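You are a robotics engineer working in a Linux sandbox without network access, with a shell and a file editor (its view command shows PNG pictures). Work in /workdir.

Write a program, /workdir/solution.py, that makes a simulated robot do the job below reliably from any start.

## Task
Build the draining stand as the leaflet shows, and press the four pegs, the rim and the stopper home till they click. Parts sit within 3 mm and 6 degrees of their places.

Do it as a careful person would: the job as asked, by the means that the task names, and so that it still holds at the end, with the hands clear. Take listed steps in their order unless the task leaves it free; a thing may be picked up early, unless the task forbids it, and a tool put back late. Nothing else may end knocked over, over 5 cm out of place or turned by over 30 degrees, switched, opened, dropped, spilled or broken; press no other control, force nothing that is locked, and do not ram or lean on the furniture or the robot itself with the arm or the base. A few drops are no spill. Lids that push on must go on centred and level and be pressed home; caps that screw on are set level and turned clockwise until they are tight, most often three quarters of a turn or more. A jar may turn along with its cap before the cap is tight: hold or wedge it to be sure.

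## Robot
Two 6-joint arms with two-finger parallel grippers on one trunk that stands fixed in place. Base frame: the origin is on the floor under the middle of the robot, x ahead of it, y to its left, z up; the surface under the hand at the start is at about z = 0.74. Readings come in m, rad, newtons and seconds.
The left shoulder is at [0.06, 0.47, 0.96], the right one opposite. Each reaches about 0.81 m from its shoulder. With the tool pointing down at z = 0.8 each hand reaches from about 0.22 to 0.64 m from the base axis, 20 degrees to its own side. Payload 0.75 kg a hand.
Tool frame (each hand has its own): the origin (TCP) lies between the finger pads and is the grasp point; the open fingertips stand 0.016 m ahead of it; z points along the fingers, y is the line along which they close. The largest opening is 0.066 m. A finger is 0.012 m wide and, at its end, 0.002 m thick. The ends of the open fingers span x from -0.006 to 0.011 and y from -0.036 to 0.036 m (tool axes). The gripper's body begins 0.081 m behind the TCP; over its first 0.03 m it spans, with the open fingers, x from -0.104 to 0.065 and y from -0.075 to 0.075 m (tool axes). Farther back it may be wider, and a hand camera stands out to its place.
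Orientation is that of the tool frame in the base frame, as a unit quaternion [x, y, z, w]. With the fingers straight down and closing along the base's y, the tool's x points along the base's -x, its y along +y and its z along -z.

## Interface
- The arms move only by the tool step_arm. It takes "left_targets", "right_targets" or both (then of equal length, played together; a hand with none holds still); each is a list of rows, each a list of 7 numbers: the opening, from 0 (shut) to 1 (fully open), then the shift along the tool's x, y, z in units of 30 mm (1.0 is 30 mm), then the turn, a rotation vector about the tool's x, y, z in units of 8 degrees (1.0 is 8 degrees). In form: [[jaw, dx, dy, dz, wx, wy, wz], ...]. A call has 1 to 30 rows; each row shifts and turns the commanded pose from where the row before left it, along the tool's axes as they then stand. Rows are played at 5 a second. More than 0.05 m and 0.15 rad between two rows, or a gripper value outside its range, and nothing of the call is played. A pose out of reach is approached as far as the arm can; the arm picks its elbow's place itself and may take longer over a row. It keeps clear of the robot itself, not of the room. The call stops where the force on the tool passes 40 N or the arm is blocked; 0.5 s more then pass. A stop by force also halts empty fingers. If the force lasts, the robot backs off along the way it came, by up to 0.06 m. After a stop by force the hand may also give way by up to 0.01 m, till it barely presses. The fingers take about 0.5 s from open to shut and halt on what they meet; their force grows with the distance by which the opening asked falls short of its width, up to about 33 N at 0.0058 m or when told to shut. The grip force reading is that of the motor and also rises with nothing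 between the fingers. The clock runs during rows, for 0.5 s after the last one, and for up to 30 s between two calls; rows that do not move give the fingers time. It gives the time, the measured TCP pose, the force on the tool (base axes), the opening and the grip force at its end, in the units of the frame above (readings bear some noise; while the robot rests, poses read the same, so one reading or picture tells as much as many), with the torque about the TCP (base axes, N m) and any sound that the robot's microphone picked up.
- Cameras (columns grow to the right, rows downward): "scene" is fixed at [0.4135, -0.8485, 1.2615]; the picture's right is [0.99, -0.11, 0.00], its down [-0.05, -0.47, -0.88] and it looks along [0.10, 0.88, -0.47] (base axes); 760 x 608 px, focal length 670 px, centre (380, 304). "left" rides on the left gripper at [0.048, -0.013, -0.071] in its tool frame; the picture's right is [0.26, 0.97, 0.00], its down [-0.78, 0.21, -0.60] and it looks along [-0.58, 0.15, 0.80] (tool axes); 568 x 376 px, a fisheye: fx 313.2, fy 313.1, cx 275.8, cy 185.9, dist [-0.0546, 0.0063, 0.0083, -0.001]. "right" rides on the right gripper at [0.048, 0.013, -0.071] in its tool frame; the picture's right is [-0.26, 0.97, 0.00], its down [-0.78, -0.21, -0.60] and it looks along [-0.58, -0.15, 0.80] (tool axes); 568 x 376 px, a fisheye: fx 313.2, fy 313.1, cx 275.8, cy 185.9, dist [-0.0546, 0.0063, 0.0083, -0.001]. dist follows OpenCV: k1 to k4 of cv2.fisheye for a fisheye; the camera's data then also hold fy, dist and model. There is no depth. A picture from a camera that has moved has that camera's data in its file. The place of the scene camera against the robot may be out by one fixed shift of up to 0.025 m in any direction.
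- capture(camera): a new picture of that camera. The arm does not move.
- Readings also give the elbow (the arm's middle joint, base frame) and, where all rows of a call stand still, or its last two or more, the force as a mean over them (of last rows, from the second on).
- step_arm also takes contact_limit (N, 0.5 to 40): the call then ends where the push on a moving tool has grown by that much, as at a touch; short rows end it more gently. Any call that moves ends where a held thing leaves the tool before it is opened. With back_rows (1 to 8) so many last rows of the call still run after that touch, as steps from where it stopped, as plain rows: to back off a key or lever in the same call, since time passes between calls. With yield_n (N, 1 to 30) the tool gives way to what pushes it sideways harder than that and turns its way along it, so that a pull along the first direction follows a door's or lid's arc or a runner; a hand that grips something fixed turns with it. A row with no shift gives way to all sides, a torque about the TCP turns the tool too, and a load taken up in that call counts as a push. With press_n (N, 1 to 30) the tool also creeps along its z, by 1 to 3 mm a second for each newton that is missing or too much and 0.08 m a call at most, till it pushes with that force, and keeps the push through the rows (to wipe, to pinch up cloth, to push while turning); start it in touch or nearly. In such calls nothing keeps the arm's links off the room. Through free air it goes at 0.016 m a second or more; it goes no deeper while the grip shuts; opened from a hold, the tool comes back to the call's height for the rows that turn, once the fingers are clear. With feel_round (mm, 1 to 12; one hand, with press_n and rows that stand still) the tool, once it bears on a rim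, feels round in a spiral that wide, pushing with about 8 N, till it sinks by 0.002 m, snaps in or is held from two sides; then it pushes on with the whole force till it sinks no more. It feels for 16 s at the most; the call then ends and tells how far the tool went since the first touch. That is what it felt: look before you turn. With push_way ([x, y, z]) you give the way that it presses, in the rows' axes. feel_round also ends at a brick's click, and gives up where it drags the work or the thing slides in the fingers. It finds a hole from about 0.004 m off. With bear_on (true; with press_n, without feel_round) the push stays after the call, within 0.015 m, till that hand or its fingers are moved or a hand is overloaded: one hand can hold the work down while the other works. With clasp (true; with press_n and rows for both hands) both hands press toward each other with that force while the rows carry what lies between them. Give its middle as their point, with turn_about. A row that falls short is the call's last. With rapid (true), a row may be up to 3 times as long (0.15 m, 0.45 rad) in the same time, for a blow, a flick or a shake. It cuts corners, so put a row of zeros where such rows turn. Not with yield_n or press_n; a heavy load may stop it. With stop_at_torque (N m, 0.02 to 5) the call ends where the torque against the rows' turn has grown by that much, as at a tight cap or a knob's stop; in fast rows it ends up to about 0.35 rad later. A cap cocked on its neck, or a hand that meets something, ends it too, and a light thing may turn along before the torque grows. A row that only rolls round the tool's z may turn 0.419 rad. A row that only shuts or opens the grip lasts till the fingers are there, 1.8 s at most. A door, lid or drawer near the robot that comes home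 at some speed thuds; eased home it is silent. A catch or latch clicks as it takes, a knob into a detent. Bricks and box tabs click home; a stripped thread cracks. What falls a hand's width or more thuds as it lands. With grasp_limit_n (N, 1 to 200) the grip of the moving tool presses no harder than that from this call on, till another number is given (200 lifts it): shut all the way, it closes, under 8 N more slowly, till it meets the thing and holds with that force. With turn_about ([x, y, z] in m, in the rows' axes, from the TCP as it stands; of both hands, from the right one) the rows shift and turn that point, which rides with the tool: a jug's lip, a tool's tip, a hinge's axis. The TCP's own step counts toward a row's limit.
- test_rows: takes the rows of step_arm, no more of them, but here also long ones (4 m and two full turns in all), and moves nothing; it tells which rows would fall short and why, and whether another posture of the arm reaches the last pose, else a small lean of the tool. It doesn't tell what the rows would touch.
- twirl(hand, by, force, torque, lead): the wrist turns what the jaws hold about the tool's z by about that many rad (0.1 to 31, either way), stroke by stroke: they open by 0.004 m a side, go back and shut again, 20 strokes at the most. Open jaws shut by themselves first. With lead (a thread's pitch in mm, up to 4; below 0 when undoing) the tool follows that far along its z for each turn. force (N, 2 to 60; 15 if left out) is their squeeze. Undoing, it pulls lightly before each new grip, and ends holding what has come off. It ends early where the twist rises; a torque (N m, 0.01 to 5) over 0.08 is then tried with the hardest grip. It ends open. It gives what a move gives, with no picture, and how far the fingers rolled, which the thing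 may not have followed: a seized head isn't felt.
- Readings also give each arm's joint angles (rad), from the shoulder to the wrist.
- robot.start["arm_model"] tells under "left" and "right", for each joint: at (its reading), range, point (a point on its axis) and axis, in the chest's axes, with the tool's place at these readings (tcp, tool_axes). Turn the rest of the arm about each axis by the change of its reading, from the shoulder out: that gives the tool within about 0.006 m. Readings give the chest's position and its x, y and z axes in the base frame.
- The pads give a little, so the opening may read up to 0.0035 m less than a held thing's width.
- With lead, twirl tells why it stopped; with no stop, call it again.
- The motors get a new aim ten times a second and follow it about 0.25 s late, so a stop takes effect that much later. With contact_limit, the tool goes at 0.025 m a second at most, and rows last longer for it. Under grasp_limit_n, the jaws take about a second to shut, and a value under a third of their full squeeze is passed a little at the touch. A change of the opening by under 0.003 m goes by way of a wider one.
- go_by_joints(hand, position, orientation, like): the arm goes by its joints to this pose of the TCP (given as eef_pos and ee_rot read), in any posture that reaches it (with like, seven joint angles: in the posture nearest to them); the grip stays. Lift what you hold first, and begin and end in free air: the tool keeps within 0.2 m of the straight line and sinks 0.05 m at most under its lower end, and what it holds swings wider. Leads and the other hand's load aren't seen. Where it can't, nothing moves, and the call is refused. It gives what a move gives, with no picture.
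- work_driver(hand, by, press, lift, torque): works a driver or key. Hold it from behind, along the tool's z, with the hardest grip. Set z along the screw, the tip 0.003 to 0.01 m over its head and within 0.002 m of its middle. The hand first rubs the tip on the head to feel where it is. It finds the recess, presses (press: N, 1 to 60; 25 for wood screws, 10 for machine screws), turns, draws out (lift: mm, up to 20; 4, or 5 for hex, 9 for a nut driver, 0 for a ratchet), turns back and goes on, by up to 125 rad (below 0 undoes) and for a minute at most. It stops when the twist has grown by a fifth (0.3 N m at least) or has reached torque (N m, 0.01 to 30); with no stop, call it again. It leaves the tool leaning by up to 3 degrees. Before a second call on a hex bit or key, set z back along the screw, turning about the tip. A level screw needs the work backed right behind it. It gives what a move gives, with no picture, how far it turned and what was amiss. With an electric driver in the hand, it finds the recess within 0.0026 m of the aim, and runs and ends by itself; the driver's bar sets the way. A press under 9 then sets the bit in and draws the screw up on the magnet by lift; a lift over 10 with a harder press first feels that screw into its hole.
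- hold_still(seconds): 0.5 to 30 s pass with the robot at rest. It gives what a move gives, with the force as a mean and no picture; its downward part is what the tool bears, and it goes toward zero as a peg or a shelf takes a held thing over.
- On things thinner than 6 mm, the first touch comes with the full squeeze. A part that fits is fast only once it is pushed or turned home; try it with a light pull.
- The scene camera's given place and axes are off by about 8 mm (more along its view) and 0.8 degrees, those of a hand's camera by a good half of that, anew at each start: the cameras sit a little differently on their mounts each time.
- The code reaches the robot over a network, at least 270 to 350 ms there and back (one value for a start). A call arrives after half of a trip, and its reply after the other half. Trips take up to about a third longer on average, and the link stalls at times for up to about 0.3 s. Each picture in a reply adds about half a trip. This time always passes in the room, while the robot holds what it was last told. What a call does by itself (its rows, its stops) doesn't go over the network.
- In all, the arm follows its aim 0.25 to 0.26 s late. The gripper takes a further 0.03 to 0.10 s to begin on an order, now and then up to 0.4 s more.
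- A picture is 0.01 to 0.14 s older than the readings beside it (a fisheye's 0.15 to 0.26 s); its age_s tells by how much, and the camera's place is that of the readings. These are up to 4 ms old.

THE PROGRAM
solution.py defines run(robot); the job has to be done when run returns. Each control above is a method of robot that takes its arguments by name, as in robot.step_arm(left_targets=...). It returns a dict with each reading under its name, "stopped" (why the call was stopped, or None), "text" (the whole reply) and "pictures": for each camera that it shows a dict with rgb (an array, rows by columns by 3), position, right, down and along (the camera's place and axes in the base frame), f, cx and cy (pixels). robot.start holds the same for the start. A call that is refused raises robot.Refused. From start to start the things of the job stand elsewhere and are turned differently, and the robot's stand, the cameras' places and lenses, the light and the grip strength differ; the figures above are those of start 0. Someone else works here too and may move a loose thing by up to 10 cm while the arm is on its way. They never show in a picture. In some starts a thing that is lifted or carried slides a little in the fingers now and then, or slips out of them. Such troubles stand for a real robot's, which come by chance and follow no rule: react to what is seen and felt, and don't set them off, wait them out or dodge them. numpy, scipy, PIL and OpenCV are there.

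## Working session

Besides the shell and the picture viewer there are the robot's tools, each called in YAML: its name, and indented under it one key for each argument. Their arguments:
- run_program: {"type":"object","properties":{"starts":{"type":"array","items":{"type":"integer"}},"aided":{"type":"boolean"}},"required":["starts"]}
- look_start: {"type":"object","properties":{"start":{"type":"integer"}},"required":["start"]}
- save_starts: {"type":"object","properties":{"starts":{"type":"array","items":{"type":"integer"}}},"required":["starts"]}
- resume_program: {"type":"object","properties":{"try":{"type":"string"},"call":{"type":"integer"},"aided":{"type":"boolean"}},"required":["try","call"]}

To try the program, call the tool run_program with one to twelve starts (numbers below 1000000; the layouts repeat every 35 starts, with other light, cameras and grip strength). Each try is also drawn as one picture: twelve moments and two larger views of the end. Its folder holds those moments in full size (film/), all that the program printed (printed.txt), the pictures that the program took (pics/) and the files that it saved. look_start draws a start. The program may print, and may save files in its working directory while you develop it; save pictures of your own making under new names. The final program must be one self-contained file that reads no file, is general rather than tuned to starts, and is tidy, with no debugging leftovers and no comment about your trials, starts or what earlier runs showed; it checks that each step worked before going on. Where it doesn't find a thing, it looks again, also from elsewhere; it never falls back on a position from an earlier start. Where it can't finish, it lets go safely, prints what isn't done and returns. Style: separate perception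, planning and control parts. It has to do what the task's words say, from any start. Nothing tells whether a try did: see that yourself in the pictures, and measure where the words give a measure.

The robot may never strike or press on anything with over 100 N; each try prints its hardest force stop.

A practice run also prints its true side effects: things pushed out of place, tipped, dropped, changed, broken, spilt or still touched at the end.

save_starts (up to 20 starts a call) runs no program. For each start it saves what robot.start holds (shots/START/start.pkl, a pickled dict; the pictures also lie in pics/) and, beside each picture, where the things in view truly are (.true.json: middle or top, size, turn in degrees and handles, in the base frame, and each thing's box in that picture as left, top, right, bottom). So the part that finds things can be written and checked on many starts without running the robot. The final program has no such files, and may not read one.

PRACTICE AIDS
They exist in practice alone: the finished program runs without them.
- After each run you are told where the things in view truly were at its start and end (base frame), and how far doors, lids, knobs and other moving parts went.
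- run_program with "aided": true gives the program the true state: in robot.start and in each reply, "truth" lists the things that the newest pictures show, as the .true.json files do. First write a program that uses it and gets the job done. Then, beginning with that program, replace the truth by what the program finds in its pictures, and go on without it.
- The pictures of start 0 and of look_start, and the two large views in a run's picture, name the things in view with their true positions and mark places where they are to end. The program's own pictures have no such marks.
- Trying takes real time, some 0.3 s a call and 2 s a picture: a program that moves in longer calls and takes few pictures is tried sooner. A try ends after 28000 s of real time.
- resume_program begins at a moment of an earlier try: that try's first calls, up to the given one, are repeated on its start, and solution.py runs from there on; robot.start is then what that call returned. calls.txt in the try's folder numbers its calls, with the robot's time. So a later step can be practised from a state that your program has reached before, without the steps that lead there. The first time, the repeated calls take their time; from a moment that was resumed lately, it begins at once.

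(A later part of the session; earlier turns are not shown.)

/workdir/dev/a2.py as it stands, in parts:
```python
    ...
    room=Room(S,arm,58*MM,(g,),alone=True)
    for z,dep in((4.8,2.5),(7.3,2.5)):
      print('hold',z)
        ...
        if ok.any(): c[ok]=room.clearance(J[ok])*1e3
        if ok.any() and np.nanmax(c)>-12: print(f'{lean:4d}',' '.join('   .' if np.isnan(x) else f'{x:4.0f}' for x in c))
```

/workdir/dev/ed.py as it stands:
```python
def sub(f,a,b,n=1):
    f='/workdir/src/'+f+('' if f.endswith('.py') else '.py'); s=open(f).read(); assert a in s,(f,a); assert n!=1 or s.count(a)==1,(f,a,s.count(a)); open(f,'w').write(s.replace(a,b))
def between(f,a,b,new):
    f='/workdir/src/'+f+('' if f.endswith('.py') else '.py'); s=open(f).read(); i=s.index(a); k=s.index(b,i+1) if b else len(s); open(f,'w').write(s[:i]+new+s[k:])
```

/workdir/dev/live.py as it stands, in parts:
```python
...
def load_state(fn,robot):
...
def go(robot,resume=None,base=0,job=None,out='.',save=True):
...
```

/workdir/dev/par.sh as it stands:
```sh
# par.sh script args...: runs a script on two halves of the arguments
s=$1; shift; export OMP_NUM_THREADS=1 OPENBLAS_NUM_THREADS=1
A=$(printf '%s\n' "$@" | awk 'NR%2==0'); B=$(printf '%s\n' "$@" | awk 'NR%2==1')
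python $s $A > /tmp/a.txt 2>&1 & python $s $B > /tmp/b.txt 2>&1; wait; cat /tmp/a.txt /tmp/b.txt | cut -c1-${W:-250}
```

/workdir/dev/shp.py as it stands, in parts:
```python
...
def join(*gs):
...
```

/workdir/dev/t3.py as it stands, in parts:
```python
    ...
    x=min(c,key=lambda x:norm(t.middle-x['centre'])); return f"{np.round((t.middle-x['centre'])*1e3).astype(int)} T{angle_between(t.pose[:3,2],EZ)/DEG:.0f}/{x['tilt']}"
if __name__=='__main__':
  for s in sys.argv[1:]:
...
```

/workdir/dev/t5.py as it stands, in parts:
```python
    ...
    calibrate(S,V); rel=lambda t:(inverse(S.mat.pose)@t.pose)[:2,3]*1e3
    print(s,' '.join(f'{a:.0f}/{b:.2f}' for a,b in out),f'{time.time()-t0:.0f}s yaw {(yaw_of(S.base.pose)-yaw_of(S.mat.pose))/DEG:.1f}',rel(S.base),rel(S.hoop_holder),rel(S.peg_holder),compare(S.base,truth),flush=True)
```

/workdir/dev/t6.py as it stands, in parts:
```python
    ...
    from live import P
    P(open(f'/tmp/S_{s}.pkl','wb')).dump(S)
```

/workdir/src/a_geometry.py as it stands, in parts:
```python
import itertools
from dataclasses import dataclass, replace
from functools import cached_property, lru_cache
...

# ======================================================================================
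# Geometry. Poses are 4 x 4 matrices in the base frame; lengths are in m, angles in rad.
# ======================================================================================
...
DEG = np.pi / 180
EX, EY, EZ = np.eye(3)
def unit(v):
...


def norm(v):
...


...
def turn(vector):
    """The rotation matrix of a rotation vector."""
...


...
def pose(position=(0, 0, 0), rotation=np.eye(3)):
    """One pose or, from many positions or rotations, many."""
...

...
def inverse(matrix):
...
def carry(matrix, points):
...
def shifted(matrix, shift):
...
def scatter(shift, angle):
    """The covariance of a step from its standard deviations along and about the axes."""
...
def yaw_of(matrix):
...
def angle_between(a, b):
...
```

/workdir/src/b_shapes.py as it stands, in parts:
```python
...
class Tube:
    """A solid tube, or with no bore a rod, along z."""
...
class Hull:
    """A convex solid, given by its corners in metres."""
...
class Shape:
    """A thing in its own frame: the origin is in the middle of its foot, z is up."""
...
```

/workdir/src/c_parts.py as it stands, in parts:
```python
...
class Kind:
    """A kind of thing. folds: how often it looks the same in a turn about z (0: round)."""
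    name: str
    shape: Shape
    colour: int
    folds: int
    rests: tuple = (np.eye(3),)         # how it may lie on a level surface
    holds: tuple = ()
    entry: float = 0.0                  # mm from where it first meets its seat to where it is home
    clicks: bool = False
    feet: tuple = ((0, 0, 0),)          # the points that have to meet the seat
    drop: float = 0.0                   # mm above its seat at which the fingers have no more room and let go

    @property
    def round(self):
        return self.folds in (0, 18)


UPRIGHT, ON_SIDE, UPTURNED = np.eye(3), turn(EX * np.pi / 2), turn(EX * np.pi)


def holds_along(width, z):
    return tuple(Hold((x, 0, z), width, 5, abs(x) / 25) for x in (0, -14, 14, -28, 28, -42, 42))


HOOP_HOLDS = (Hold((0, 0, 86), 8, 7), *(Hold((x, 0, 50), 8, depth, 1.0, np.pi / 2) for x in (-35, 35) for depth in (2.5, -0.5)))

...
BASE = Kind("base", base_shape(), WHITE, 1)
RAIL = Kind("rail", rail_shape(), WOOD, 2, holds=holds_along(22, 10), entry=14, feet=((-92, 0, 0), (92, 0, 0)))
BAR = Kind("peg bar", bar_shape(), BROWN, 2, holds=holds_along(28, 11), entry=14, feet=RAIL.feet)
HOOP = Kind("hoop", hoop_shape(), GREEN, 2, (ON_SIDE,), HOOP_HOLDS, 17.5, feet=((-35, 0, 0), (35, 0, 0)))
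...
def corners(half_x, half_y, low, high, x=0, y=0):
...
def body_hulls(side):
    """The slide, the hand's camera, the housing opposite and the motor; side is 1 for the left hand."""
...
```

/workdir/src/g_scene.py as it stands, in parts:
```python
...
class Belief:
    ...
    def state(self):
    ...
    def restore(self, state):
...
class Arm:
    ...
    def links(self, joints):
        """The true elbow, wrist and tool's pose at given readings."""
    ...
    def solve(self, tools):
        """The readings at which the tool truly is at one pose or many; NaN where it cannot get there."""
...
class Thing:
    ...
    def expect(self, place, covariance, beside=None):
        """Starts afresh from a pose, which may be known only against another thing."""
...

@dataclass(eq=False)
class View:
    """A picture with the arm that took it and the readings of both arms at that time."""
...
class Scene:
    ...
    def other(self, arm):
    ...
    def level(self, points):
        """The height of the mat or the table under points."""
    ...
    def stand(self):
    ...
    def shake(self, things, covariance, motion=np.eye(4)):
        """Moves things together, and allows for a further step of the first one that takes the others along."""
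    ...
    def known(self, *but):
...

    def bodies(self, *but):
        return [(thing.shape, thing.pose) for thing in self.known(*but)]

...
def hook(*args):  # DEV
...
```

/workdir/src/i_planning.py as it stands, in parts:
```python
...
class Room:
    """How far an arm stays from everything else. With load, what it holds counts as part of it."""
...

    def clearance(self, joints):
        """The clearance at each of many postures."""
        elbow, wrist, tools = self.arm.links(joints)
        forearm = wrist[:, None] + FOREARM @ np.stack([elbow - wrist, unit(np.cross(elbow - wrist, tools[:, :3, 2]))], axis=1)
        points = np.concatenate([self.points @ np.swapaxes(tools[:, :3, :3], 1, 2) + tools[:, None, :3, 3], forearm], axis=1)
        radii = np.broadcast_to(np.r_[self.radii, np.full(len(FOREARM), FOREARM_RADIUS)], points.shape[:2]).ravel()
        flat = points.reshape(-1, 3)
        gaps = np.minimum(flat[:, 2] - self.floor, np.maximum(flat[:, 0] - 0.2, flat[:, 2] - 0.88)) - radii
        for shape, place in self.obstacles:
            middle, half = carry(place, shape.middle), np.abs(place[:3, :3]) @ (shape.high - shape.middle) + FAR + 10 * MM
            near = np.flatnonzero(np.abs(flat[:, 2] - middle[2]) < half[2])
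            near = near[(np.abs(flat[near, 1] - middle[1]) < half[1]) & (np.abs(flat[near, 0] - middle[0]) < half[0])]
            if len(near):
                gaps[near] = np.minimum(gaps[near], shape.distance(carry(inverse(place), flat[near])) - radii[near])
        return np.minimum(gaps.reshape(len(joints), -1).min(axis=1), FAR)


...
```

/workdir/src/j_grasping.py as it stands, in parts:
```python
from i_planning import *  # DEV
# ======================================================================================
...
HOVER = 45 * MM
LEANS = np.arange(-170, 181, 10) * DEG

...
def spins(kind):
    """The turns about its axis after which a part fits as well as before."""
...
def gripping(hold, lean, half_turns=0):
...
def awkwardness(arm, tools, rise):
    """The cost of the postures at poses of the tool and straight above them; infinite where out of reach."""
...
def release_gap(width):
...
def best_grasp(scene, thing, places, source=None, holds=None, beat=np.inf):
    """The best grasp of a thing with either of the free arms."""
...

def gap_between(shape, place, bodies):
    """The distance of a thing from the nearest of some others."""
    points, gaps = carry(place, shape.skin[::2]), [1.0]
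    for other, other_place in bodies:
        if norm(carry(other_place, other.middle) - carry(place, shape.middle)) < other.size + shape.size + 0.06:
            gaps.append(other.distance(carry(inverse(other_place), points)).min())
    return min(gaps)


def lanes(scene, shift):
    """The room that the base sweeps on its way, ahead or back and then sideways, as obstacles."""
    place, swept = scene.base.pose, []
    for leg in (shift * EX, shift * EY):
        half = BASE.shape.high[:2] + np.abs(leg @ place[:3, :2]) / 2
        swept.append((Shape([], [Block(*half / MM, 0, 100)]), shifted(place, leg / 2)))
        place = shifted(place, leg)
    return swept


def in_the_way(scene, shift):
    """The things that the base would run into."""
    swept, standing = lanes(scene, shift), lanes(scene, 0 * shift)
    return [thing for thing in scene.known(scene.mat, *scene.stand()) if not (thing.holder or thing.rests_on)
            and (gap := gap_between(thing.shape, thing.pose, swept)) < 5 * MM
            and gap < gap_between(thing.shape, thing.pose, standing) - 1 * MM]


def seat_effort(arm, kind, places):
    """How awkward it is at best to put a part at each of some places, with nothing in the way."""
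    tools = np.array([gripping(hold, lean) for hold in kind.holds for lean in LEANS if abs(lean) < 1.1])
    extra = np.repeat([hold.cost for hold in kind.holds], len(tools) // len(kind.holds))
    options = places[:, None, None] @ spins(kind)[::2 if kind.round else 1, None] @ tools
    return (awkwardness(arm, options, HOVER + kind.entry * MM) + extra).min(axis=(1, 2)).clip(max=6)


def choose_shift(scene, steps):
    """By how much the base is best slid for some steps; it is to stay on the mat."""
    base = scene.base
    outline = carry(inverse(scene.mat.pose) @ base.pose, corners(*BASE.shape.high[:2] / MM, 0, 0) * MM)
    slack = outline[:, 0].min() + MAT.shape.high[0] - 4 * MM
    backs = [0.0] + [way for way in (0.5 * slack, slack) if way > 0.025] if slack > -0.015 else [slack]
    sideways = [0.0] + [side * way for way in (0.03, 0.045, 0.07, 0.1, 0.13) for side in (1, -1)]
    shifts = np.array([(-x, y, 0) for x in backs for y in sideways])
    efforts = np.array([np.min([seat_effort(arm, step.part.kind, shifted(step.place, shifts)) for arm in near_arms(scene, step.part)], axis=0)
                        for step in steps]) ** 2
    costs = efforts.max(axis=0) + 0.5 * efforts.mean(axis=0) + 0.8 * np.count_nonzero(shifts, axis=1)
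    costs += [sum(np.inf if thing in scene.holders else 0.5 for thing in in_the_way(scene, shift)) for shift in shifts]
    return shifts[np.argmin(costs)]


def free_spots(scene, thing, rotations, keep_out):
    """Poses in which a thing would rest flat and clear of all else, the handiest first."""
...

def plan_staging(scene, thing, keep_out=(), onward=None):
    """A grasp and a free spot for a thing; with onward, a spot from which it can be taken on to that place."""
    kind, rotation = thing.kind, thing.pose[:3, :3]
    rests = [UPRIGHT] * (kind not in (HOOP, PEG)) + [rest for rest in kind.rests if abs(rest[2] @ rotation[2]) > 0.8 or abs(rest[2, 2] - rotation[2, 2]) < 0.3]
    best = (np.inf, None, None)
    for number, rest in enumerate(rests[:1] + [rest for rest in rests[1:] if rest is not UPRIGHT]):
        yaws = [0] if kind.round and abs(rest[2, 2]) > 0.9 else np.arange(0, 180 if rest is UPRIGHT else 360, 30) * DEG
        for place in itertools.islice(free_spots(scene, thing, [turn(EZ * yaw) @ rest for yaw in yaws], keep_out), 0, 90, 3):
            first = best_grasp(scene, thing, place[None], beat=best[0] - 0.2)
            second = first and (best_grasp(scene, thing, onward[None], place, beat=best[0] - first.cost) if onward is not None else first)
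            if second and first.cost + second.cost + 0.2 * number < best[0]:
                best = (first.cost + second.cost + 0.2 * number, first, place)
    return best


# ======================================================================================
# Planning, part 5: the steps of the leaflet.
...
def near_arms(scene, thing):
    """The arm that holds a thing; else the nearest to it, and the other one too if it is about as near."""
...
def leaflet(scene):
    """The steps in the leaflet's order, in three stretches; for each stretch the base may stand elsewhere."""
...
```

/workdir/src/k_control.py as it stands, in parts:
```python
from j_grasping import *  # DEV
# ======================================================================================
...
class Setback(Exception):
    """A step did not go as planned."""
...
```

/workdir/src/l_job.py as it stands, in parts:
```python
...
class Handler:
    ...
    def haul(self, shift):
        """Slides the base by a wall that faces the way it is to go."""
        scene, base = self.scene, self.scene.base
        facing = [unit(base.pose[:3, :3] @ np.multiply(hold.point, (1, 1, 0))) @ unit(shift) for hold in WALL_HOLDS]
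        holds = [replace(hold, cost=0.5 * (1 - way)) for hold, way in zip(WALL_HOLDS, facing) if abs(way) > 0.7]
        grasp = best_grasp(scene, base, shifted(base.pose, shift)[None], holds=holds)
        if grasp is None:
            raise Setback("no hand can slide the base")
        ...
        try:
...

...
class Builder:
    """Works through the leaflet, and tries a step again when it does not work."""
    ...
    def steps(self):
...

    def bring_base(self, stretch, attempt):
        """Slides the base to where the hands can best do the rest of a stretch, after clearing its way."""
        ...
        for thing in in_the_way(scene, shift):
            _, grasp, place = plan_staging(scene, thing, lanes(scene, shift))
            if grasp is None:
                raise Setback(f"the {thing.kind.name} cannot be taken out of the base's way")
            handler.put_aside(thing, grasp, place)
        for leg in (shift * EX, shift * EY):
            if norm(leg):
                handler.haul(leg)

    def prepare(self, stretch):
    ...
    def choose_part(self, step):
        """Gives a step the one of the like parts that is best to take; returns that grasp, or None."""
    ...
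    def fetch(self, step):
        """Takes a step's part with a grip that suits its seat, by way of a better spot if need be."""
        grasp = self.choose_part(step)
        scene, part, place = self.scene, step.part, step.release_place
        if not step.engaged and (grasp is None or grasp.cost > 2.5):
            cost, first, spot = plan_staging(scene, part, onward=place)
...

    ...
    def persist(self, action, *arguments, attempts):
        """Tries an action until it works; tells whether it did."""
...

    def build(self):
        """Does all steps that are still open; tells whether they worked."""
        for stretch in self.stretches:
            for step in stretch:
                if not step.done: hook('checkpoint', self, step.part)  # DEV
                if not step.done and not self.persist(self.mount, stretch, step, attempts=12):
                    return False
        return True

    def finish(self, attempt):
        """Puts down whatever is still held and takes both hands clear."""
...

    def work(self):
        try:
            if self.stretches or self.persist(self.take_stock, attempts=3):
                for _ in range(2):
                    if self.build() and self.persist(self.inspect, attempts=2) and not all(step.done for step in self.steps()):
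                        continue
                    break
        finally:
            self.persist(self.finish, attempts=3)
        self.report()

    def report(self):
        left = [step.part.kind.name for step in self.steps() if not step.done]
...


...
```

View /workdir/v/s.png

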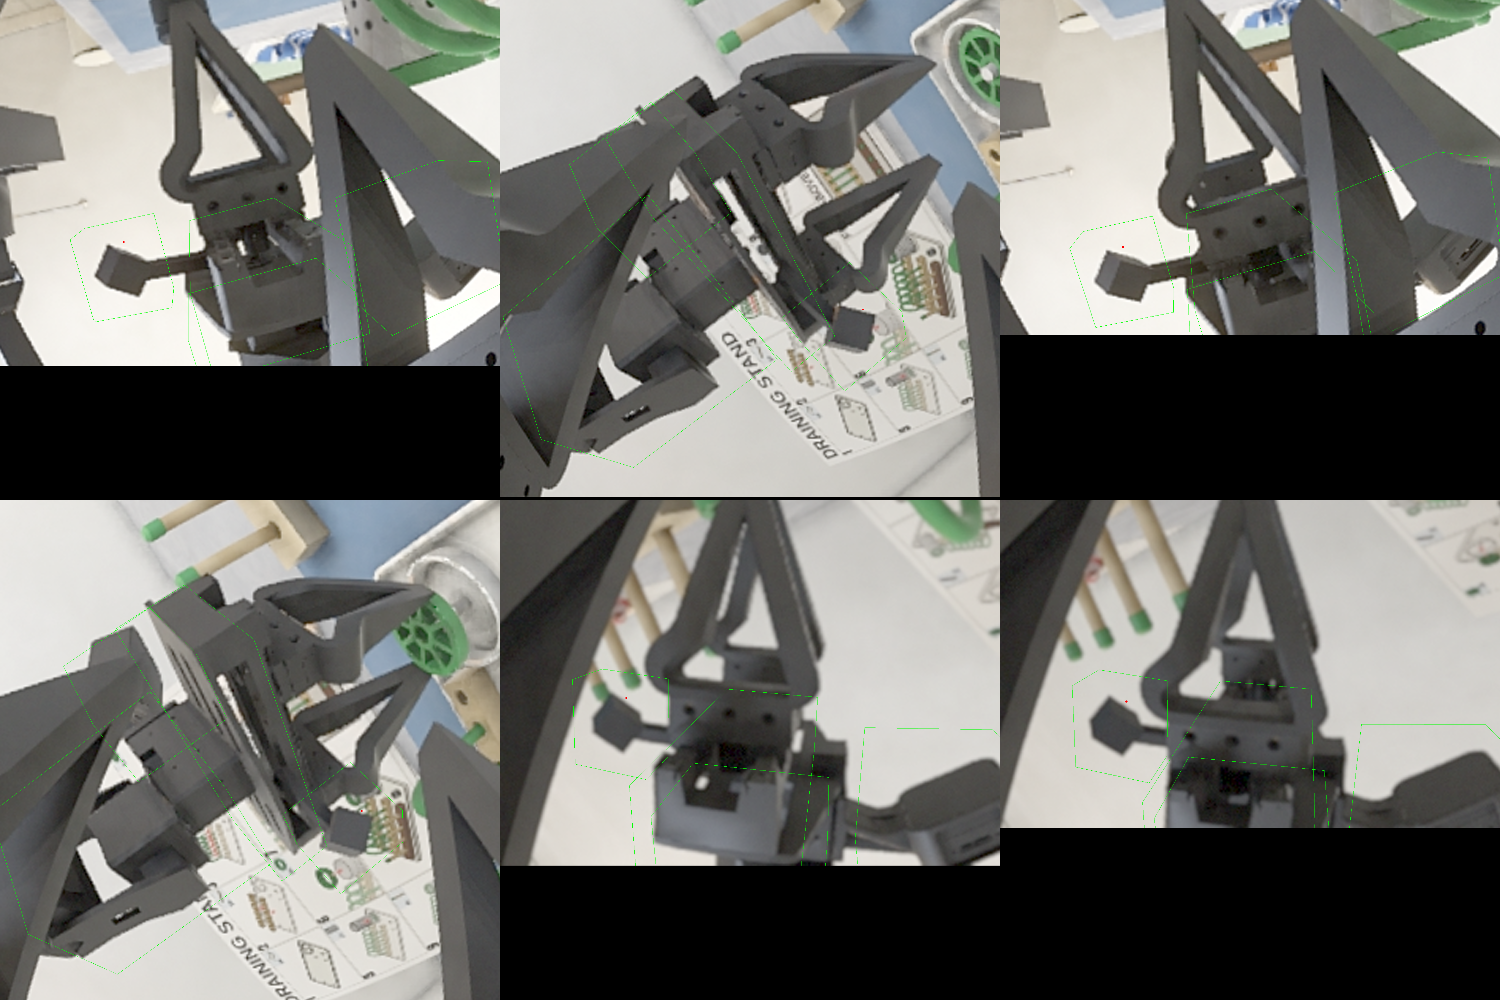

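```bash
cd /workdir/dev; python - <<'E'
from ed import *
between('c_parts','def body_hulls','class FingerEdges','''def body_hulls(side):
    """The slide, the housing, the motor and the hand's camera; side is 1 for the left hand."""
    camera = [(x, (y - 14) * side, z) for x, z in ((65, -80), (52, -69), (54, -93), (24, -84), (24, -90)) for y in (-10, 10)]
    return [corners(*box) * MM for box in ((24, 72, -111, -81), (29, 24, -140, -83, -75), (32, 32, -200, -111))] + [np.array(camera) * MM]


''')
E
sed -i 's/for z,dep in((4.8,2.5),(7.3,2.5))/for z,dep in((7.3,2.5),)/; s/nanmax(c)>-12/nanmax(c)>-5/' a2.py; python a2.py 009_start17 009_start34 | cut -c1-200
```

```text
009_start17 [ 757.48 -299.15  743.11] [array([ 580.23, -209.86]), array([ 580.43, -254.74]), array([ 580.64, -299.54]), array([ 581.01, -344.39])]
hold 7.3
     -180 -170 -160 -150 -140 -130 -120 -110 -100  -90  -80  -70  -60  -50  -40  -30  -20  -10    0   10   20   30   40   50   60   70   80   90  100  110  120  130  140  150  160  170
 -55    .    .    .    .    .    .    .    .    .    .    .    .    .    .    .    .    .    .  -22    .    .    1    .    .    .    .    .    .    .    .    .    .    .    .    .    .
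 -50    .    .    .    .    .    .    .    .    .    .    .    .    .    .    .    .    .    .   -8   -7   -2    1    .    .    .    .    .    .    .    .    .    .    .    .    .    .
 -45    .    .    .    .    .    .    .    .    .    .    .    .    .    .    .    .    .    .    .    2    2    .    .    .    .    .    .    .    .    .    .    .    .    .    .    .
009_start34 [ 669.8  -312.62  743.03] [array([ 586.97, -196.8 ]), array([ 586.78, -241.52]), array([ 586.68, -286.49]), array([ 586.91, -331.47])]
hold 7.3
     -180 -170 -160 -150 -140 -130 -120 -110 -100  -90  -80  -70  -60  -50  -40  -30  -20  -10    0   10   20   30   40   50   60   70   80   90  100  110  120  130  140  150  160  170
 -30    .    .    .    .    .    .    .    .    .    .    .    .    .    .   -9  -12  -11   -9  -10  -11   -9  -10  -11   -9   -5   -9    .    .    .    .    .    .    .    .    .    .
 -20    .    .    .    .    .    .    .    .    .    .    .    .    .    .   -9   -9   -5  -10  -11   -5   -9  -11  -10   -5   -9  -12    .    .    .    .    .    .    .    .    .    .
 -15    .    .    .    .    .    .    .    .    .    .    .    .    .    .    .   -0   -4   -5  -11   -5   -7  -11   -9   -5   -3    .    .    .    .    .    .    .    .    .    .    .
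 -10    .    .    .    .    .    .    .    .    .    .    .    .    .    .    .    .    .    .    .   -1   -2    .    .    .    .    .    .    .    .    .    .    .    .    .    .    .
  10   -9    .   -7   -8  -10   -2    .    .    .    .    .    .    .    .    .    .    .    .    .    .    .    .    .    .    .    .    .    .    .    .    .    .    .    .   -8   -7
  15  -10    .   -6  -12  -11   -5   -9    .    .    .    .    .    .    .    .    .    .    .    .    .    .    .    .    .    .    .    .    .    .    .    .    .    .  -10  -10   -7
```

```bash
cd /workdir/dev; python - <<'E'
from ed import *
sub('j_grasping','LEANS = np.arange(-170, 181, 10) * DEG','LEANS = np.r_[np.arange(-170, 181, 10), -45, 45, -135, 135] * DEG')
sub('j_grasping','''# ======================================================================================
# Planning, part 5''','''def crowding(scene, thing):
    """The fewest of its nearest neighbours without which a thing could be picked up."""
    loose = [other for other in scene.known(thing, scene.mat, *scene.holders, *scene.stand()) if not other.holder]
    nearest = sorted(loose, key=lambda other: norm(other.middle - thing.middle))[:4]
    for group in (group for count in range(5) for group in itertools.combinations(nearest, count)):
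        with scene.without(group):
            if best_grasp(scene, thing, (), beat=3):
                return group
    return ()


# ======================================================================================
# Planning, part 5''')
sub('g_scene','''    def bodies(self, *but):''','''    @contextmanager
    def without(self, things):
        """Plans as though some known things were not there."""
        for thing in things:
            thing.found = False
        try:
            yield
        finally:
            for thing in things:
                thing.found = True

    def bodies(self, *but):''')
E
head -20 ../src/a_geometry.py
cat > a4.py <<'E'
from live import *
S=load_state(f'/tmp/S_009_start34.pkl',None)
for a in S.arms: a.joints=a.solve(pose((0.27, 0.46 * a.side, 1.02), DOWNWARD))
t0=time.time(); grp=crowding(S,S.grid); print([(t.kind.name,t.middle) for t in grp],time.time()-t0)
st=leaflet(S)
for t in grp:
    t0=time.time(); c,g,pl=plan_staging(S,t,[(Shape([], [Tube(0,120,0,100)]),pose(S.grid.middle))]); print(c,g and g.hold,pl,time.time()-t0)
    if g:
        print('lean at pick',angle_between((t.pose@g.tool)[:3,2],-EZ)/DEG)
        t.expect(pl,scatter(1e-4,1e-4))
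        g=best_grasp(S,t,shifted(st[2][1].place,np.array([-.095,0,0]))[None]); print(g and (g.cost,g.hold,angle_between((t.pose@g.tool)[:3,2],-EZ)/DEG))
g=best_grasp(S,S.grid,()); print(g and g.cost)
E
sed -i 's/^from dataclasses import/from contextlib import contextmanager\nfrom dataclasses import/' ../src/a_geometry.py; python a4.py
```

```text
import itertools
from dataclasses import dataclass, replace
from functools import cached_property, lru_cache

import cv2
import numpy as np
from scipy.spatial import ConvexHull
from scipy.spatial.transform import Rotation

# ======================================================================================
# Geometry. Poses are 4 x 4 matrices in the base frame; lengths are in m, angles in rad.
# ======================================================================================

MM = 0.001
DEG = np.pi / 180
EX, EY, EZ = np.eye(3)


def unit(v):
    v = np.asarray(v, float)
[('peg', array([ 0.59, -0.33,  0.81]))] 0.9393441677093506
inf None None 8.869171142578125e-05
None
```

```bash
cd /workdir/dev; python - <<'E'
from ed import *
between('j_grasping','def plan_staging','def crowding','''def plan_staging(scene, thing, keep_out=(), onward=None):
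    """The cost, a grasp and a free spot for putting a thing aside; with onward, a spot from which it can be taken on to that place."""
    kind, upright = thing.kind, thing.pose[2, 2]
    rests = [rest for number, rest in enumerate(kind.rests) if number == 0 or abs(rest[2, 2] - upright) < 0.3]
    best = (np.inf, None, None)
    for number, rest in enumerate(rests if best_grasp(scene, thing, ()) else ()):
        yaws = [0] if kind.round and abs(rest[2, 2]) > 0.9 else np.arange(0, 180 if rest is UPRIGHT else 360, 30) * DEG
        for place in itertools.islice(free_spots(scene, thing, [turn(EZ * yaw) @ rest for yaw in yaws], keep_out), 0, 90, 3):
            first = best_grasp(scene, thing, place[None], beat=best[0] - 0.2)
            second = first and (best_grasp(scene, thing, onward[None], place, beat=best[0] - first.cost) if onward is not None else first)
            if second and first.cost + second.cost + 0.2 * number < best[0]:
                best = (first.cost + second.cost + 0.2 * number, first, place)
    return best


''')
sub('c_parts','''    rests: tuple = (np.eye(3),)   ''','''    rests: tuple = (UPRIGHT,)     ''')
sub('c_parts','''UPRIGHT, ON_SIDE, UPTURNED = np.eye(3), turn(EX * np.pi / 2), turn(EX * np.pi)


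def holds_along''','''def holds_along''')
sub('c_parts','''@dataclass
class Hold:''','''UPRIGHT, ON_SIDE, UPTURNED = np.eye(3), turn(EX * np.pi / 2), turn(EX * np.pi)


@dataclass
class Hold:''')
E
python a4.py
```

```text
[('peg', array([ 0.59, -0.33,  0.81]))] 0.6356446743011475
2.928274515051111 Hold(point=(0, 0, 91), width=13.8, depth=4, cost=0.0, facing=0.0) [[-0.87  0.   -0.5   0.54]
 [-0.5  -0.    0.87 -0.5 ]
 [ 0.    1.    0.    0.75]
 [ 0.    0.    0.    1.  ]] 6.378340482711792
lean at pick 59.682911765278185
(np.float64(1.4717746255588846), Hold(point=(0, 0, 91), width=13.8, depth=4, cost=0.0, facing=0.0), 30.000000000000004)
0.6705437945798602
```

```bash
cd /workdir/dev; python - <<'E'
from ed import *
between('j_grasping','def lanes','def in_the_way','''def lanes(scene, shift):
    """The room that the base sweeps on its way, ahead or back and then sideways, as obstacles."""
    block = carry(scene.base.pose, corners(*BASE.shape.high[:2] / MM, 0, 100) * MM)
    stops = [block, block + shift * EX, block + shift]
    return [(Shape([], [Hull(np.vstack(leg))]), np.eye(4)) for leg in zip(stops, stops[1:])]


''')
sub('j_grasping','''    base = scene.base
    outline = carry(inverse(scene.mat.pose) @ base.pose, corners(*BASE.shape.high[:2] / MM, 0, 0) * MM)
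    slack = outline[:, 0].min() + MAT.shape.high[0] - 4 * MM
''','''    slack = (inverse(scene.mat.pose) @ scene.base.pose)[0, 3] - BASE.shape.high[1] + MAT.shape.high[0] - 6 * MM
''')
sub('j_grasping','''            if second and first.cost + second.cost + 0.2 * number < best[0]:
                best = (first.cost + second.cost + 0.2 * number, first, place)
''','''            extra = 0.2 * number + 0.4 * (scene.level(place[:3, 3]) < MAT_TOP)
            if second and first.cost + second.cost + extra < best[0]:
                best = (first.cost + second.cost + extra, first, place)
''')
E
cat > t7.py <<'E'
"""plans a whole build offline from a stored scene, with things teleported"""
from live import *
class FakeHandler:
    def __init__(s,S,out): s.S,s.out=S,out
    def put_aside(s,t,g,pl): s.out.append(f'<{t.kind.name[:5]} {g.arm.name[0]}{g.cost:.1f} to {pl[0,3]*1e3:.0f},{pl[1,3]*1e3:.0f}>'); t.expect(pl,scatter(1e-4,1e-4))
    def take(s,t,g): s.out.append(f'{t.kind.name[:3]} {g.arm.name[0]}{g.cost:.1f}')
    def haul(s,leg):
        S=s.S; g=haul_grasp(S,leg); s.out.append(f'[{leg[0]*1e3:.0f},{leg[1]*1e3:.0f} '+(f'{g.arm.name[0]}{g.cost:.1f}]' if g else 'NONE]')); S.shake(S.stand(),0*np.eye(6),pose(leg))
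def plan_all(S,name):
    B=Builder.__new__(Builder); B.scene=S; B.stretches=leaflet(S); t0=time.time(); out=[]; B.handler=FakeHandler(S,out)
    for a in S.arms: a.joints=a.solve(pose((0.27, 0.46 * a.side, 1.02), DOWNWARD))
    for stretch in B.stretches:
        try: B.bring_base(stretch,0)
        except Setback as e: out.append(f'FAIL({e})')
        for st in stretch:
            try: B.fetch(st)
            except Setback as e: out.append(f'FAIL({st.part.kind.name})')
            st.part.expect(st.place,scatter(1e-4,1e-4)); st.part.rests_on=S.base
    print(name[4:],f'{time.time()-t0:.0f}s',' '.join(out),flush=True)
if __name__=='__main__':
  for s in sys.argv[1:]: plan_all(load_state(f'/tmp/S_{s}.pkl',None),s)
E
python - <<'E'
from ed import *
sub('l_job','''        facing = [unit(base.pose[:3, :3] @ np.multiply(hold.point, (1, 1, 0))) @ unit(shift) for hold in WALL_HOLDS]
        holds = [replace(hold, cost=0.5 * (1 - way)) for hold, way in zip(WALL_HOLDS, facing) if abs(way) > 0.7]
        grasp = best_grasp(scene, base, shifted(base.pose, shift)[None], holds=holds)
''','''        grasp = haul_grasp(scene, shift)
''')
sub('l_job','"""Slides the base by a wall that faces the way it is to go."""','"""Slides the base by one of its walls."""')
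sub('j_grasping','''def seat_effort(''','''def haul_grasp(scene, shift):
    """The best grasp of a wall of the base that lies across its way; pulling is better than pushing."""
    place = scene.base.pose
    facing = [unit(place[:3, :3] @ np.multiply(hold.point, (1, 1, 0))) @ unit(shift) for hold in WALL_HOLDS]
    holds = [replace(hold, cost=0.5 * (1 - way)) for hold, way in zip(WALL_HOLDS, facing) if abs(way) > 0.7]
    return best_grasp(scene, scene.base, shifted(place, shift)[None], holds=holds)


def seat_effort(''')
sub('l_job','''            _, grasp, place = plan_staging(scene, thing, lanes(scene, shift))
            if grasp is None:
                raise Setback(f"the {thing.kind.name} cannot be taken out of the base's way")
            handler.put_aside(thing, grasp, place)
''','''            self.make_room(thing, lanes(scene, shift))
            self.remove(thing, lanes(scene, shift))
''')
sub('l_job','''    def bring_base(self''','''    def remove(self, thing, keep_out):
        """Puts a thing on a free spot outside some obstacles."""
        _, grasp, place = plan_staging(self.scene, thing, keep_out)
        if grasp is None:
            raise Setback(f"the {thing.kind.name} cannot be taken out of the way")
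        self.handler.put_aside(thing, grasp, place)

    def make_room(self, thing, keep_out=()):
        """Removes the neighbours that keep the hands from a thing; tells whether there were any."""
        neighbours = crowding(self.scene, thing)
        for other in neighbours:
            self.remove(other, [(ELBOW_ROOM, pose(thing.middle)), *keep_out])
        return bool(neighbours)

    def bring_base(self''')
sub('l_job','''        scene, part, place = self.scene, step.part, step.release_place
''','''        if grasp is None and not step.engaged and self.make_room(step.part):
            grasp = self.choose_part(step)
        scene, part, place = self.scene, step.part, step.release_place
''')
sub('j_grasping','''def gap_between(''','''ELBOW_ROOM = Shape([], [Tube(0, 110, -50, 100)])        # kept free round a thing that is to be picked up


def gap_between(''')
E
W=420 bash par.sh t7.py 009_start29 012_start99 009_start17 009_start34 009_start33 009_start7 009_start24
```

```text
start99 52s <peg b l0.0 to 449,260> <stopp r0.0 to 394,-189> [-115,0 r0.6] rai l0.7 <rail l2.1 to 374,261> rai l0.3 hoo l2.4 hoo l2.4 hoo l1.6 hoo l0.7 hoo l0.3 hoo l0.1 gri r2.2 sle r0.5 rim r0.4 FAIL(stopper) peg l1.8 peg r0.6 peg r0.4 peg r0.2 peg r0.1
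start34 24s <peg b r0.0 to 492,-435> [-98,0 l0.4] rai l0.4 rai l0.1 hoo l0.9 hoo l0.5 hoo l0.3 hoo l0.2 hoo l0.1 hoo l0.0 <peg r1.5 to 399,-160> gri r1.0 sle r1.4 rim r0.0 sto r0.0 peg r0.2 peg r0.6 peg r0.3 peg r0.2 peg r1.5
start7 44s <peg b r0.0 to 537,-266> <rail l0.5 to 392,286> [-99,0 l0.7] rai l1.4 rai l0.3 hoo l1.6 hoo l1.0 hoo l0.6 hoo l0.4 hoo l0.2 hoo l0.1 gri r0.6 sle r0.1 rim r0.2 <stopp r1.4 to 461,-305> sto r1.0 peg r0.3 peg r0.8 peg r0.4 peg r0.2 peg r0.2
start29 48s <peg b l0.0 to 446,262> <stopp r0.0 to 393,-188> [-115,0 r0.6] rai l0.7 rai l2.4 hoo l2.4 hoo l2.6 hoo l1.6 hoo l0.7 hoo l0.3 hoo l0.1 gri r2.3 sle r0.5 rim r0.4 FAIL(stopper) peg l1.8 peg r0.6 peg r0.4 peg r0.2 peg r0.1
start17 22s <peg b l0.0 to 507,502> [-98,0 l0.5] rai l0.4 rai l0.0 hoo l1.1 hoo l0.6 hoo l0.3 hoo l0.2 hoo l0.1 hoo l0.0 gri r2.7 sle r0.1 rim r0.0 sto r0.0 peg l0.0 peg r0.5 peg r0.2 peg r0.1 peg r0.0
start33 34s <peg b l0.1 to 411,282> <rail l0.0 to 336,283> [-99,0 l0.4] rai l0.3 FAIL(rail) hoo l0.9 hoo l0.5 hoo l0.2 hoo l0.1 hoo l0.1 hoo l0.0 gri r0.7 sle r0.7 rim r0.0 sto r0.0 peg l0.0 peg r0.5 peg r0.2 peg r0.1 peg r0.0
start24 14s <peg b r0.0 to 438,-212> <stopp r0.0 to 338,-213> [-98,0 l0.4] rai l0.4 rai l0.1 hoo l1.0 hoo l0.5 hoo l0.3 hoo l0.1 hoo l0.0 hoo l0.0 gri r1.7 sle r1.1 rim r0.0 sto r0.0 peg r0.3 peg r0.6 peg r0.3 peg r0.1 peg r0.0
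```

```bash
cd /workdir/dev; cat > a5.py <<'E'
from t7 import *
S=load_state(f'/tmp/S_009_start29.pkl',None)
B=Builder.__new__(Builder); B.scene=S; B.stretches=leaflet(S); out=[]; B.handler=FakeHandler(S,out)
for a in S.arms: a.joints=a.solve(pose((0.27, 0.46 * a.side, 1.02), DOWNWARD))
B.bring_base(B.stretches[0],0)
for st in B.stretches[0]: st.part.expect(st.place,scatter(1e-4,1e-4)); st.part.rests_on=S.base
for t in S.known(*S.stand(),*S.pegs): print(t.kind.name,t.middle*1e3)
shifts=np.array([(0,y,0) for y in(0,-.03,-.045,-.07,-.1,-.13)])
for st in B.stretches[1]:
    print(st.part.kind.name,[a.name for a in near_arms(S,st.part)],seat_effort(S.right,st.part.kind,shifted(st.place,shifts)),seat_effort(S.left,st.part.kind,shifted(st.place,shifts)))
for sh in shifts: print(sh,[t.kind.name for t in in_the_way(S,sh)])
S=load_state(f'/tmp/S_009_start33.pkl',None)
for t in S.known(*S.pegs,*S.hoops): print(t.kind.name,t.middle*1e3,yaw_of(t.pose)/DEG,angle_between(t.pose[:3,2],EZ)/DEG)
print(crowding(S,S.rails[0]),crowding(S,S.rails[1]))
E
python a5.py; python - <<'E'
import cv2
a=cv2.imread('/workdir/shots/33/pics/000_scene.png'); b=cv2.imread('/workdir/shots/33/pics/000_left.png')
import numpy as np
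cv2.imwrite('/workdir/v/s.png',np.hstack([a,cv2.resize(b,(918,608))]))
E
```

```text
mat [484.81  11.89 746.  ]
hoop holder [558.13 293.58 763.  ]
peg holder [ 588.08 -266.84  762.84]
peg bar [446.47 262.15 762.  ]
sleeve [ 492.78 -321.14  793.58]
rim [ 339.48 -346.44  759.41]
grid [ 512.47 -400.61  749.69]
stopper [ 393.48 -187.51  762.  ]
grid ['right'] [0.22 0.1  0.1  0.03 0.02 0.  ] [0.   0.   0.   0.   0.02 0.1 ]
sleeve ['right'] [0.22 0.15 0.1  0.1  0.02 0.  ] [0.   0.   0.   0.02 0.04 0.1 ]
rim ['right'] [0.23 0.17 0.1  0.1  0.02 0.  ] [0.   0.   0.   0.02 0.06 0.1 ]
stopper ['right'] [0.76 0.49 0.5  0.23 0.19 0.1 ] [0.02 0.03 0.07 0.1  0.18 0.22]
[0. 0. 0.] []
[ 0.   -0.03  0.  ] ['stopper']
[ 0.   -0.04  0.  ] ['stopper']
[ 0.   -0.07  0.  ] ['stopper']
[ 0.  -0.1  0. ] ['stopper']
[ 0.   -0.13  0.  ] ['stopper']
base [520.05   8.26 761.96] -90.36073464353535 0.06207889693475806
mat [474.77   7.03 746.  ] -0.3142492912300866 0.00783011530508605
hoop holder [547.28 288.61 762.96] -0.27299992255209576 0.08419823645136165
peg holder [ 578.64 -271.84  762.93] -0.18479254616391919 0.09330914829146923
peg bar [352.73 -42.64 761.8 ] 86.70782366854645 0.1837353896412472
sleeve [ 665.81 -278.14  786.72] -6.787679995170419 14.499062515940386
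rim [ 319.85 -222.33  759.77] 0.06130669608782117 0.2299260369412336
grid [ 497.65 -241.51  754.91] 0.061370528540194695 0.1482438032254002
stopper [ 396.87 -228.71  761.67] 0.061582121635259314 0.030379824507342654
rail [455.14 424.27 748.45] -1.324695661623639 0.4322690833790629
rail [322.13 210.6  760.54] 88.86829152383123 0.19189649381131732
() ()
```

View /workdir/v/s.png

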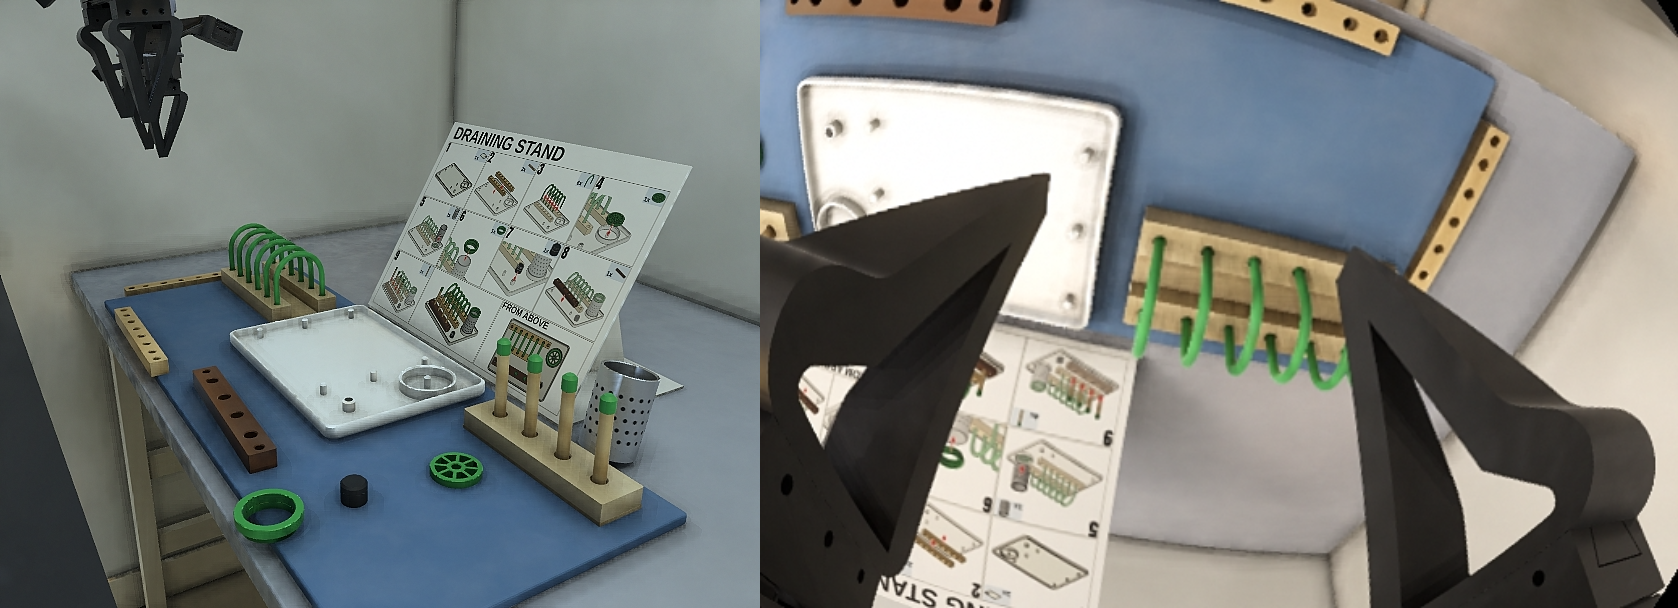

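```bash
cd /workdir/dev; python - <<'E'
from ed import *
between('c_parts','def holds_along','HOOP_HOLDS =','''def holds_along(width, height):
    """Across a bar, best in its middle; by its top alone where it lies close to the mat's edge."""
    return (*(Hold((x, 0, height / 2 + 1), width, 5, abs(x) / 25) for x in (0, -14, 14, -28, 28, -42, 42)),
            *(Hold((x, 0, height - 1.5), width, 2.5, 1.2 + abs(x) / 20) for x in (0, -14, 14)))


''')
sub('c_parts','holds_along(22, 10)','holds_along(22, 18)')
sub('c_parts','holds_along(28, 11)','holds_along(28, 20)')
between('i_planning','    def clearance(self, joints):','        flat = points.reshape','''    def clearance(self, joints):
        """The clearance at each of many postures."""
        elbow, wrist, tools = self.arm.links(joints)
        return self.around(tools, wrist[:, None] + FOREARM @ np.stack([elbow - wrist, unit(np.cross(elbow - wrist, tools[:, :3, 2]))], axis=1))

    def around(self, tools, forearms=None):
        """The clearance of the gripper at each of many poses, and of the forearm if its balls are given."""
        points, radii = self.points @ np.swapaxes(tools[:, :3, :3], 1, 2) + tools[:, None, :3, 3], self.radii
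        if forearms is not None:
            points, radii = np.concatenate([points, forearms], axis=1), np.r_[radii, np.full(len(FOREARM), FOREARM_RADIUS)]
        radii = np.tile(radii, len(tools))
''')
sub('i_planning','gaps.reshape(len(joints), -1)','gaps.reshape(len(tools), -1)')
between('j_grasping','def seat_effort(','def choose_shift','''def seat_effort(scene, arm, step, earlier, shifts):
    """How awkward a step is at best after each of some shifts of the base, with only the stand and some earlier steps' parts in the way."""
    kind, efforts = step.part.kind, [np.full(len(shifts), 6.0)]
    turned = step.release_place @ spins(kind)[::2 if kind.round else 1, None]
    for hold in kind.holds:
        room = Room(scene, arm, release_gap(hold.width * MM), load=False, alone=True)
        room.obstacles = [(thing.shape, thing.pose) for thing in scene.stand()] + [(other.part.shape, other.place) for other in earlier]
        tools = (turned @ np.array([gripping(hold, lean) for lean in LEANS if abs(lean) < 1.1])).reshape(-1, 4, 4)
        tools = shifted(tools[room.around(tools) > 0], shifts[:, None])
        efforts.append(hold.cost + awkwardness(arm, tools, HOVER + kind.entry * MM).min(axis=1, initial=np.inf))
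    return np.min(efforts, axis=0)


''')
sub('j_grasping','''    efforts = np.array([np.min([seat_effort(arm, step.part.kind, shifted(step.place, shifts)) for arm in near_arms(scene, step.part)], axis=0)
                        for step in steps]) ** 2
''','''    efforts = np.array([np.min([seat_effort(scene, arm, step, steps[:number], shifts) for arm in near_arms(scene, step.part)], axis=0)
                        for number, step in enumerate(steps)]) ** 2
''')
E
W=420 bash par.sh t7.py 009_start29 012_start99 009_start33 009_start0 009_start15 009_start28
```

```text
start99 68s <peg b l0.0 to 449,260> <stopp r0.0 to 394,-189> [-115,0 r0.6] rai l0.7 <rail l1.7 to 374,261> rai l0.3 hoo l2.4 hoo l2.4 hoo l1.6 hoo l0.7 hoo l0.3 hoo l0.1 <stopp r0.0 to 418,-314> [-0,-130 l1.6] gri r0.4 sle r0.0 rim r0.0 sto r0.3 [-0,130 NONE] peg l1.8 peg r0.6 peg r0.4 peg r0.2 peg r0.1
start0 8s [-49,0 l0.2] rai l0.8 rai l0.1 hoo l0.7 hoo l0.5 hoo l0.3 hoo l0.2 hoo l0.1 hoo l0.1 gri r1.1 sle r1.0 rim r0.4 sto r0.0 peg l0.0 peg r1.6 peg r0.9 peg r0.5 peg r0.3
start28 26s <peg b l0.0 to 501,540> [-99,0 l0.3] rai l0.5 rai l0.9 hoo l0.5 hoo l0.3 hoo l0.2 hoo l0.1 hoo l0.1 hoo l0.0 gri r0.9 sle r0.3 rim r0.4 sto r0.0 [-0,-130 r0.6] peg l0.2 peg r0.5 peg r0.4 peg r0.2 peg r0.2
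start29 57s <peg b l0.0 to 446,262> <stopp r0.0 to 393,-188> [-115,0 r0.6] rai l0.7 rai l2.3 hoo l2.4 hoo l2.6 hoo l1.6 hoo l0.7 hoo l0.3 hoo l0.1 <stopp r0.0 to 418,-313> [-0,-130 l1.6] gri r0.4 sle r0.0 rim r0.0 sto r0.6 [-0,130 NONE] peg l1.8 peg r0.6 peg r0.4 peg r0.2 peg r0.1
start33 44s <peg b l0.1 to 411,282> <rail l0.0 to 336,283> [-99,0 l0.4] rai l0.3 rai l1.5 hoo l0.9 hoo l0.5 hoo l0.2 hoo l0.1 hoo l0.1 hoo l0.0 gri r0.7 sle r0.7 rim r0.0 sto r0.0 peg l0.0 peg r0.5 peg r0.2 peg r0.1 peg r0.0
start15 25s <peg b l0.0 to 490,562> [-99,0 l0.2] rai l0.2 rai l0.0 hoo l0.3 hoo l0.2 hoo l0.1 hoo l0.0 hoo l0.0 hoo l0.0 gri r1.4 sle r0.8 rim r0.8 sto r1.0 [-0,-130 r0.6] peg l0.0 peg r0.8 peg r0.7 peg r0.4 peg r0.4
```

```bash
cd /workdir/dev; python - <<'E'
from ed import *
sub('j_grasping','''def seat_effort(''','''def legs_of(shift):
    return [leg for leg in (shift * EX, shift * EY) if norm(leg)]


def can_haul(scene, shift):
    before, possible = scene.belief.state(), True
    with scene.without(in_the_way(scene, shift)):
        for leg in legs_of(shift):
            possible = possible and haul_grasp(scene, leg) is not None
            scene.shake(scene.stand(), np.zeros((6, 6)), pose(leg))
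    scene.belief.restore(before)
    return possible


def seat_effort(''')
sub('j_grasping','''    return shifts[np.argmin(costs)]
''','''    return next((shifts[k] for k in np.argsort(costs) if np.isfinite(costs[k]) and can_haul(scene, shifts[k])), np.zeros(3))
''')
sub('l_job','''        for leg in (shift * EX, shift * EY):
            if norm(leg):
                handler.haul(leg)
''','''        for leg in legs_of(shift):
            handler.haul(leg)
''')
between('l_job','    def build(self):','    def finish(','''    def build(self):
        """Does all steps that are still open; tells whether they worked."""
        for stretch in self.stretches:
            for step in stretch:
                if not step.done: hook('checkpoint', self, step.part)  # DEV
                if not step.done and not self.persist(self.mount, stretch, step, attempts=12):
                    return False
        return True

''')
between('l_job','    def work(self):','    def report(','''    def work(self):
        try:
            if self.stretches or self.persist(self.take_stock, attempts=3):
                if self.build() and self.persist(self.inspect, attempts=2):
                    self.build()
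        finally:
            self.persist(self.finish, attempts=3)
        self.report()

''')
E
W=420 bash par.sh t7.py 009_start29 012_start99 009_start6 009_start20 009_start21 012_start77
```

```text
start99 109s <peg b l0.0 to 449,260> <stopp r0.0 to 394,-189> [-115,0 r0.6] rai l0.7 <rail l1.7 to 374,261> rai l0.3 hoo l2.4 hoo l2.4 hoo l1.6 hoo l0.7 hoo l0.3 hoo l0.1 <stopp r0.0 to 418,-314> [-0,-130 l1.6] gri r0.4 sle r0.0 rim r0.0 sto r0.3 <peg b l0.0 to 373,136> peg r2.9 peg r0.2 peg r0.1 peg r0.0 peg r0.0
start20 44s <peg b l0.1 to 421,333> <rail l0.0 to 371,334> [-98,0 l0.2] rai l0.1 rai l0.0 hoo l0.4 hoo l0.2 hoo l0.1 hoo l0.0 hoo l0.0 hoo l0.0 gri r0.7 sle r0.2 rim r0.2 sto r0.1 peg l0.0 peg r1.1 peg r0.6 peg r0.3 peg r0.2
start77 63s <peg b r0.0 to 535,-265> <rail l0.6 to 391,287> [-99,0 l0.7] rai l1.4 rai l0.3 hoo l1.6 hoo l1.0 hoo l0.6 hoo l0.4 hoo l0.2 hoo l0.1 gri r0.6 sle r0.2 rim r0.2 <stopp r1.4 to 469,-269> sto r1.0 peg r0.3 peg r0.8 peg r0.4 peg r0.2 peg r0.2
start29 96s <peg b l0.0 to 446,262> <stopp r0.0 to 393,-188> [-115,0 r0.6] rai l0.7 rai l2.3 hoo l2.4 hoo l2.6 hoo l1.6 hoo l0.7 hoo l0.3 hoo l0.1 <stopp r0.0 to 418,-313> [-0,-130 l1.6] gri r0.4 sle r0.0 rim r0.0 sto r0.6 FAIL(peg bar) peg r0.2 peg r0.1 peg r0.0 peg r0.0
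start6 8s rai l0.1 rai l0.0 hoo l0.2 hoo l0.1 hoo l0.1 hoo l0.0 hoo l0.0 hoo l0.0 gri r1.2 sle r0.7 rim r0.5 sto r0.2 [-0,-30 r0.6] peg l0.0 peg r1.8 peg r1.0 peg r0.6 peg r0.4
start21 8s rai l1.2 rai l0.1 hoo l1.4 hoo l0.9 hoo l0.6 hoo l0.2 hoo l0.2 hoo l0.0 gri r0.6 sle r0.2 rim r0.1 sto r0.0 peg l1.6 peg r0.8 peg r0.4 peg r0.2 peg r0.1
```

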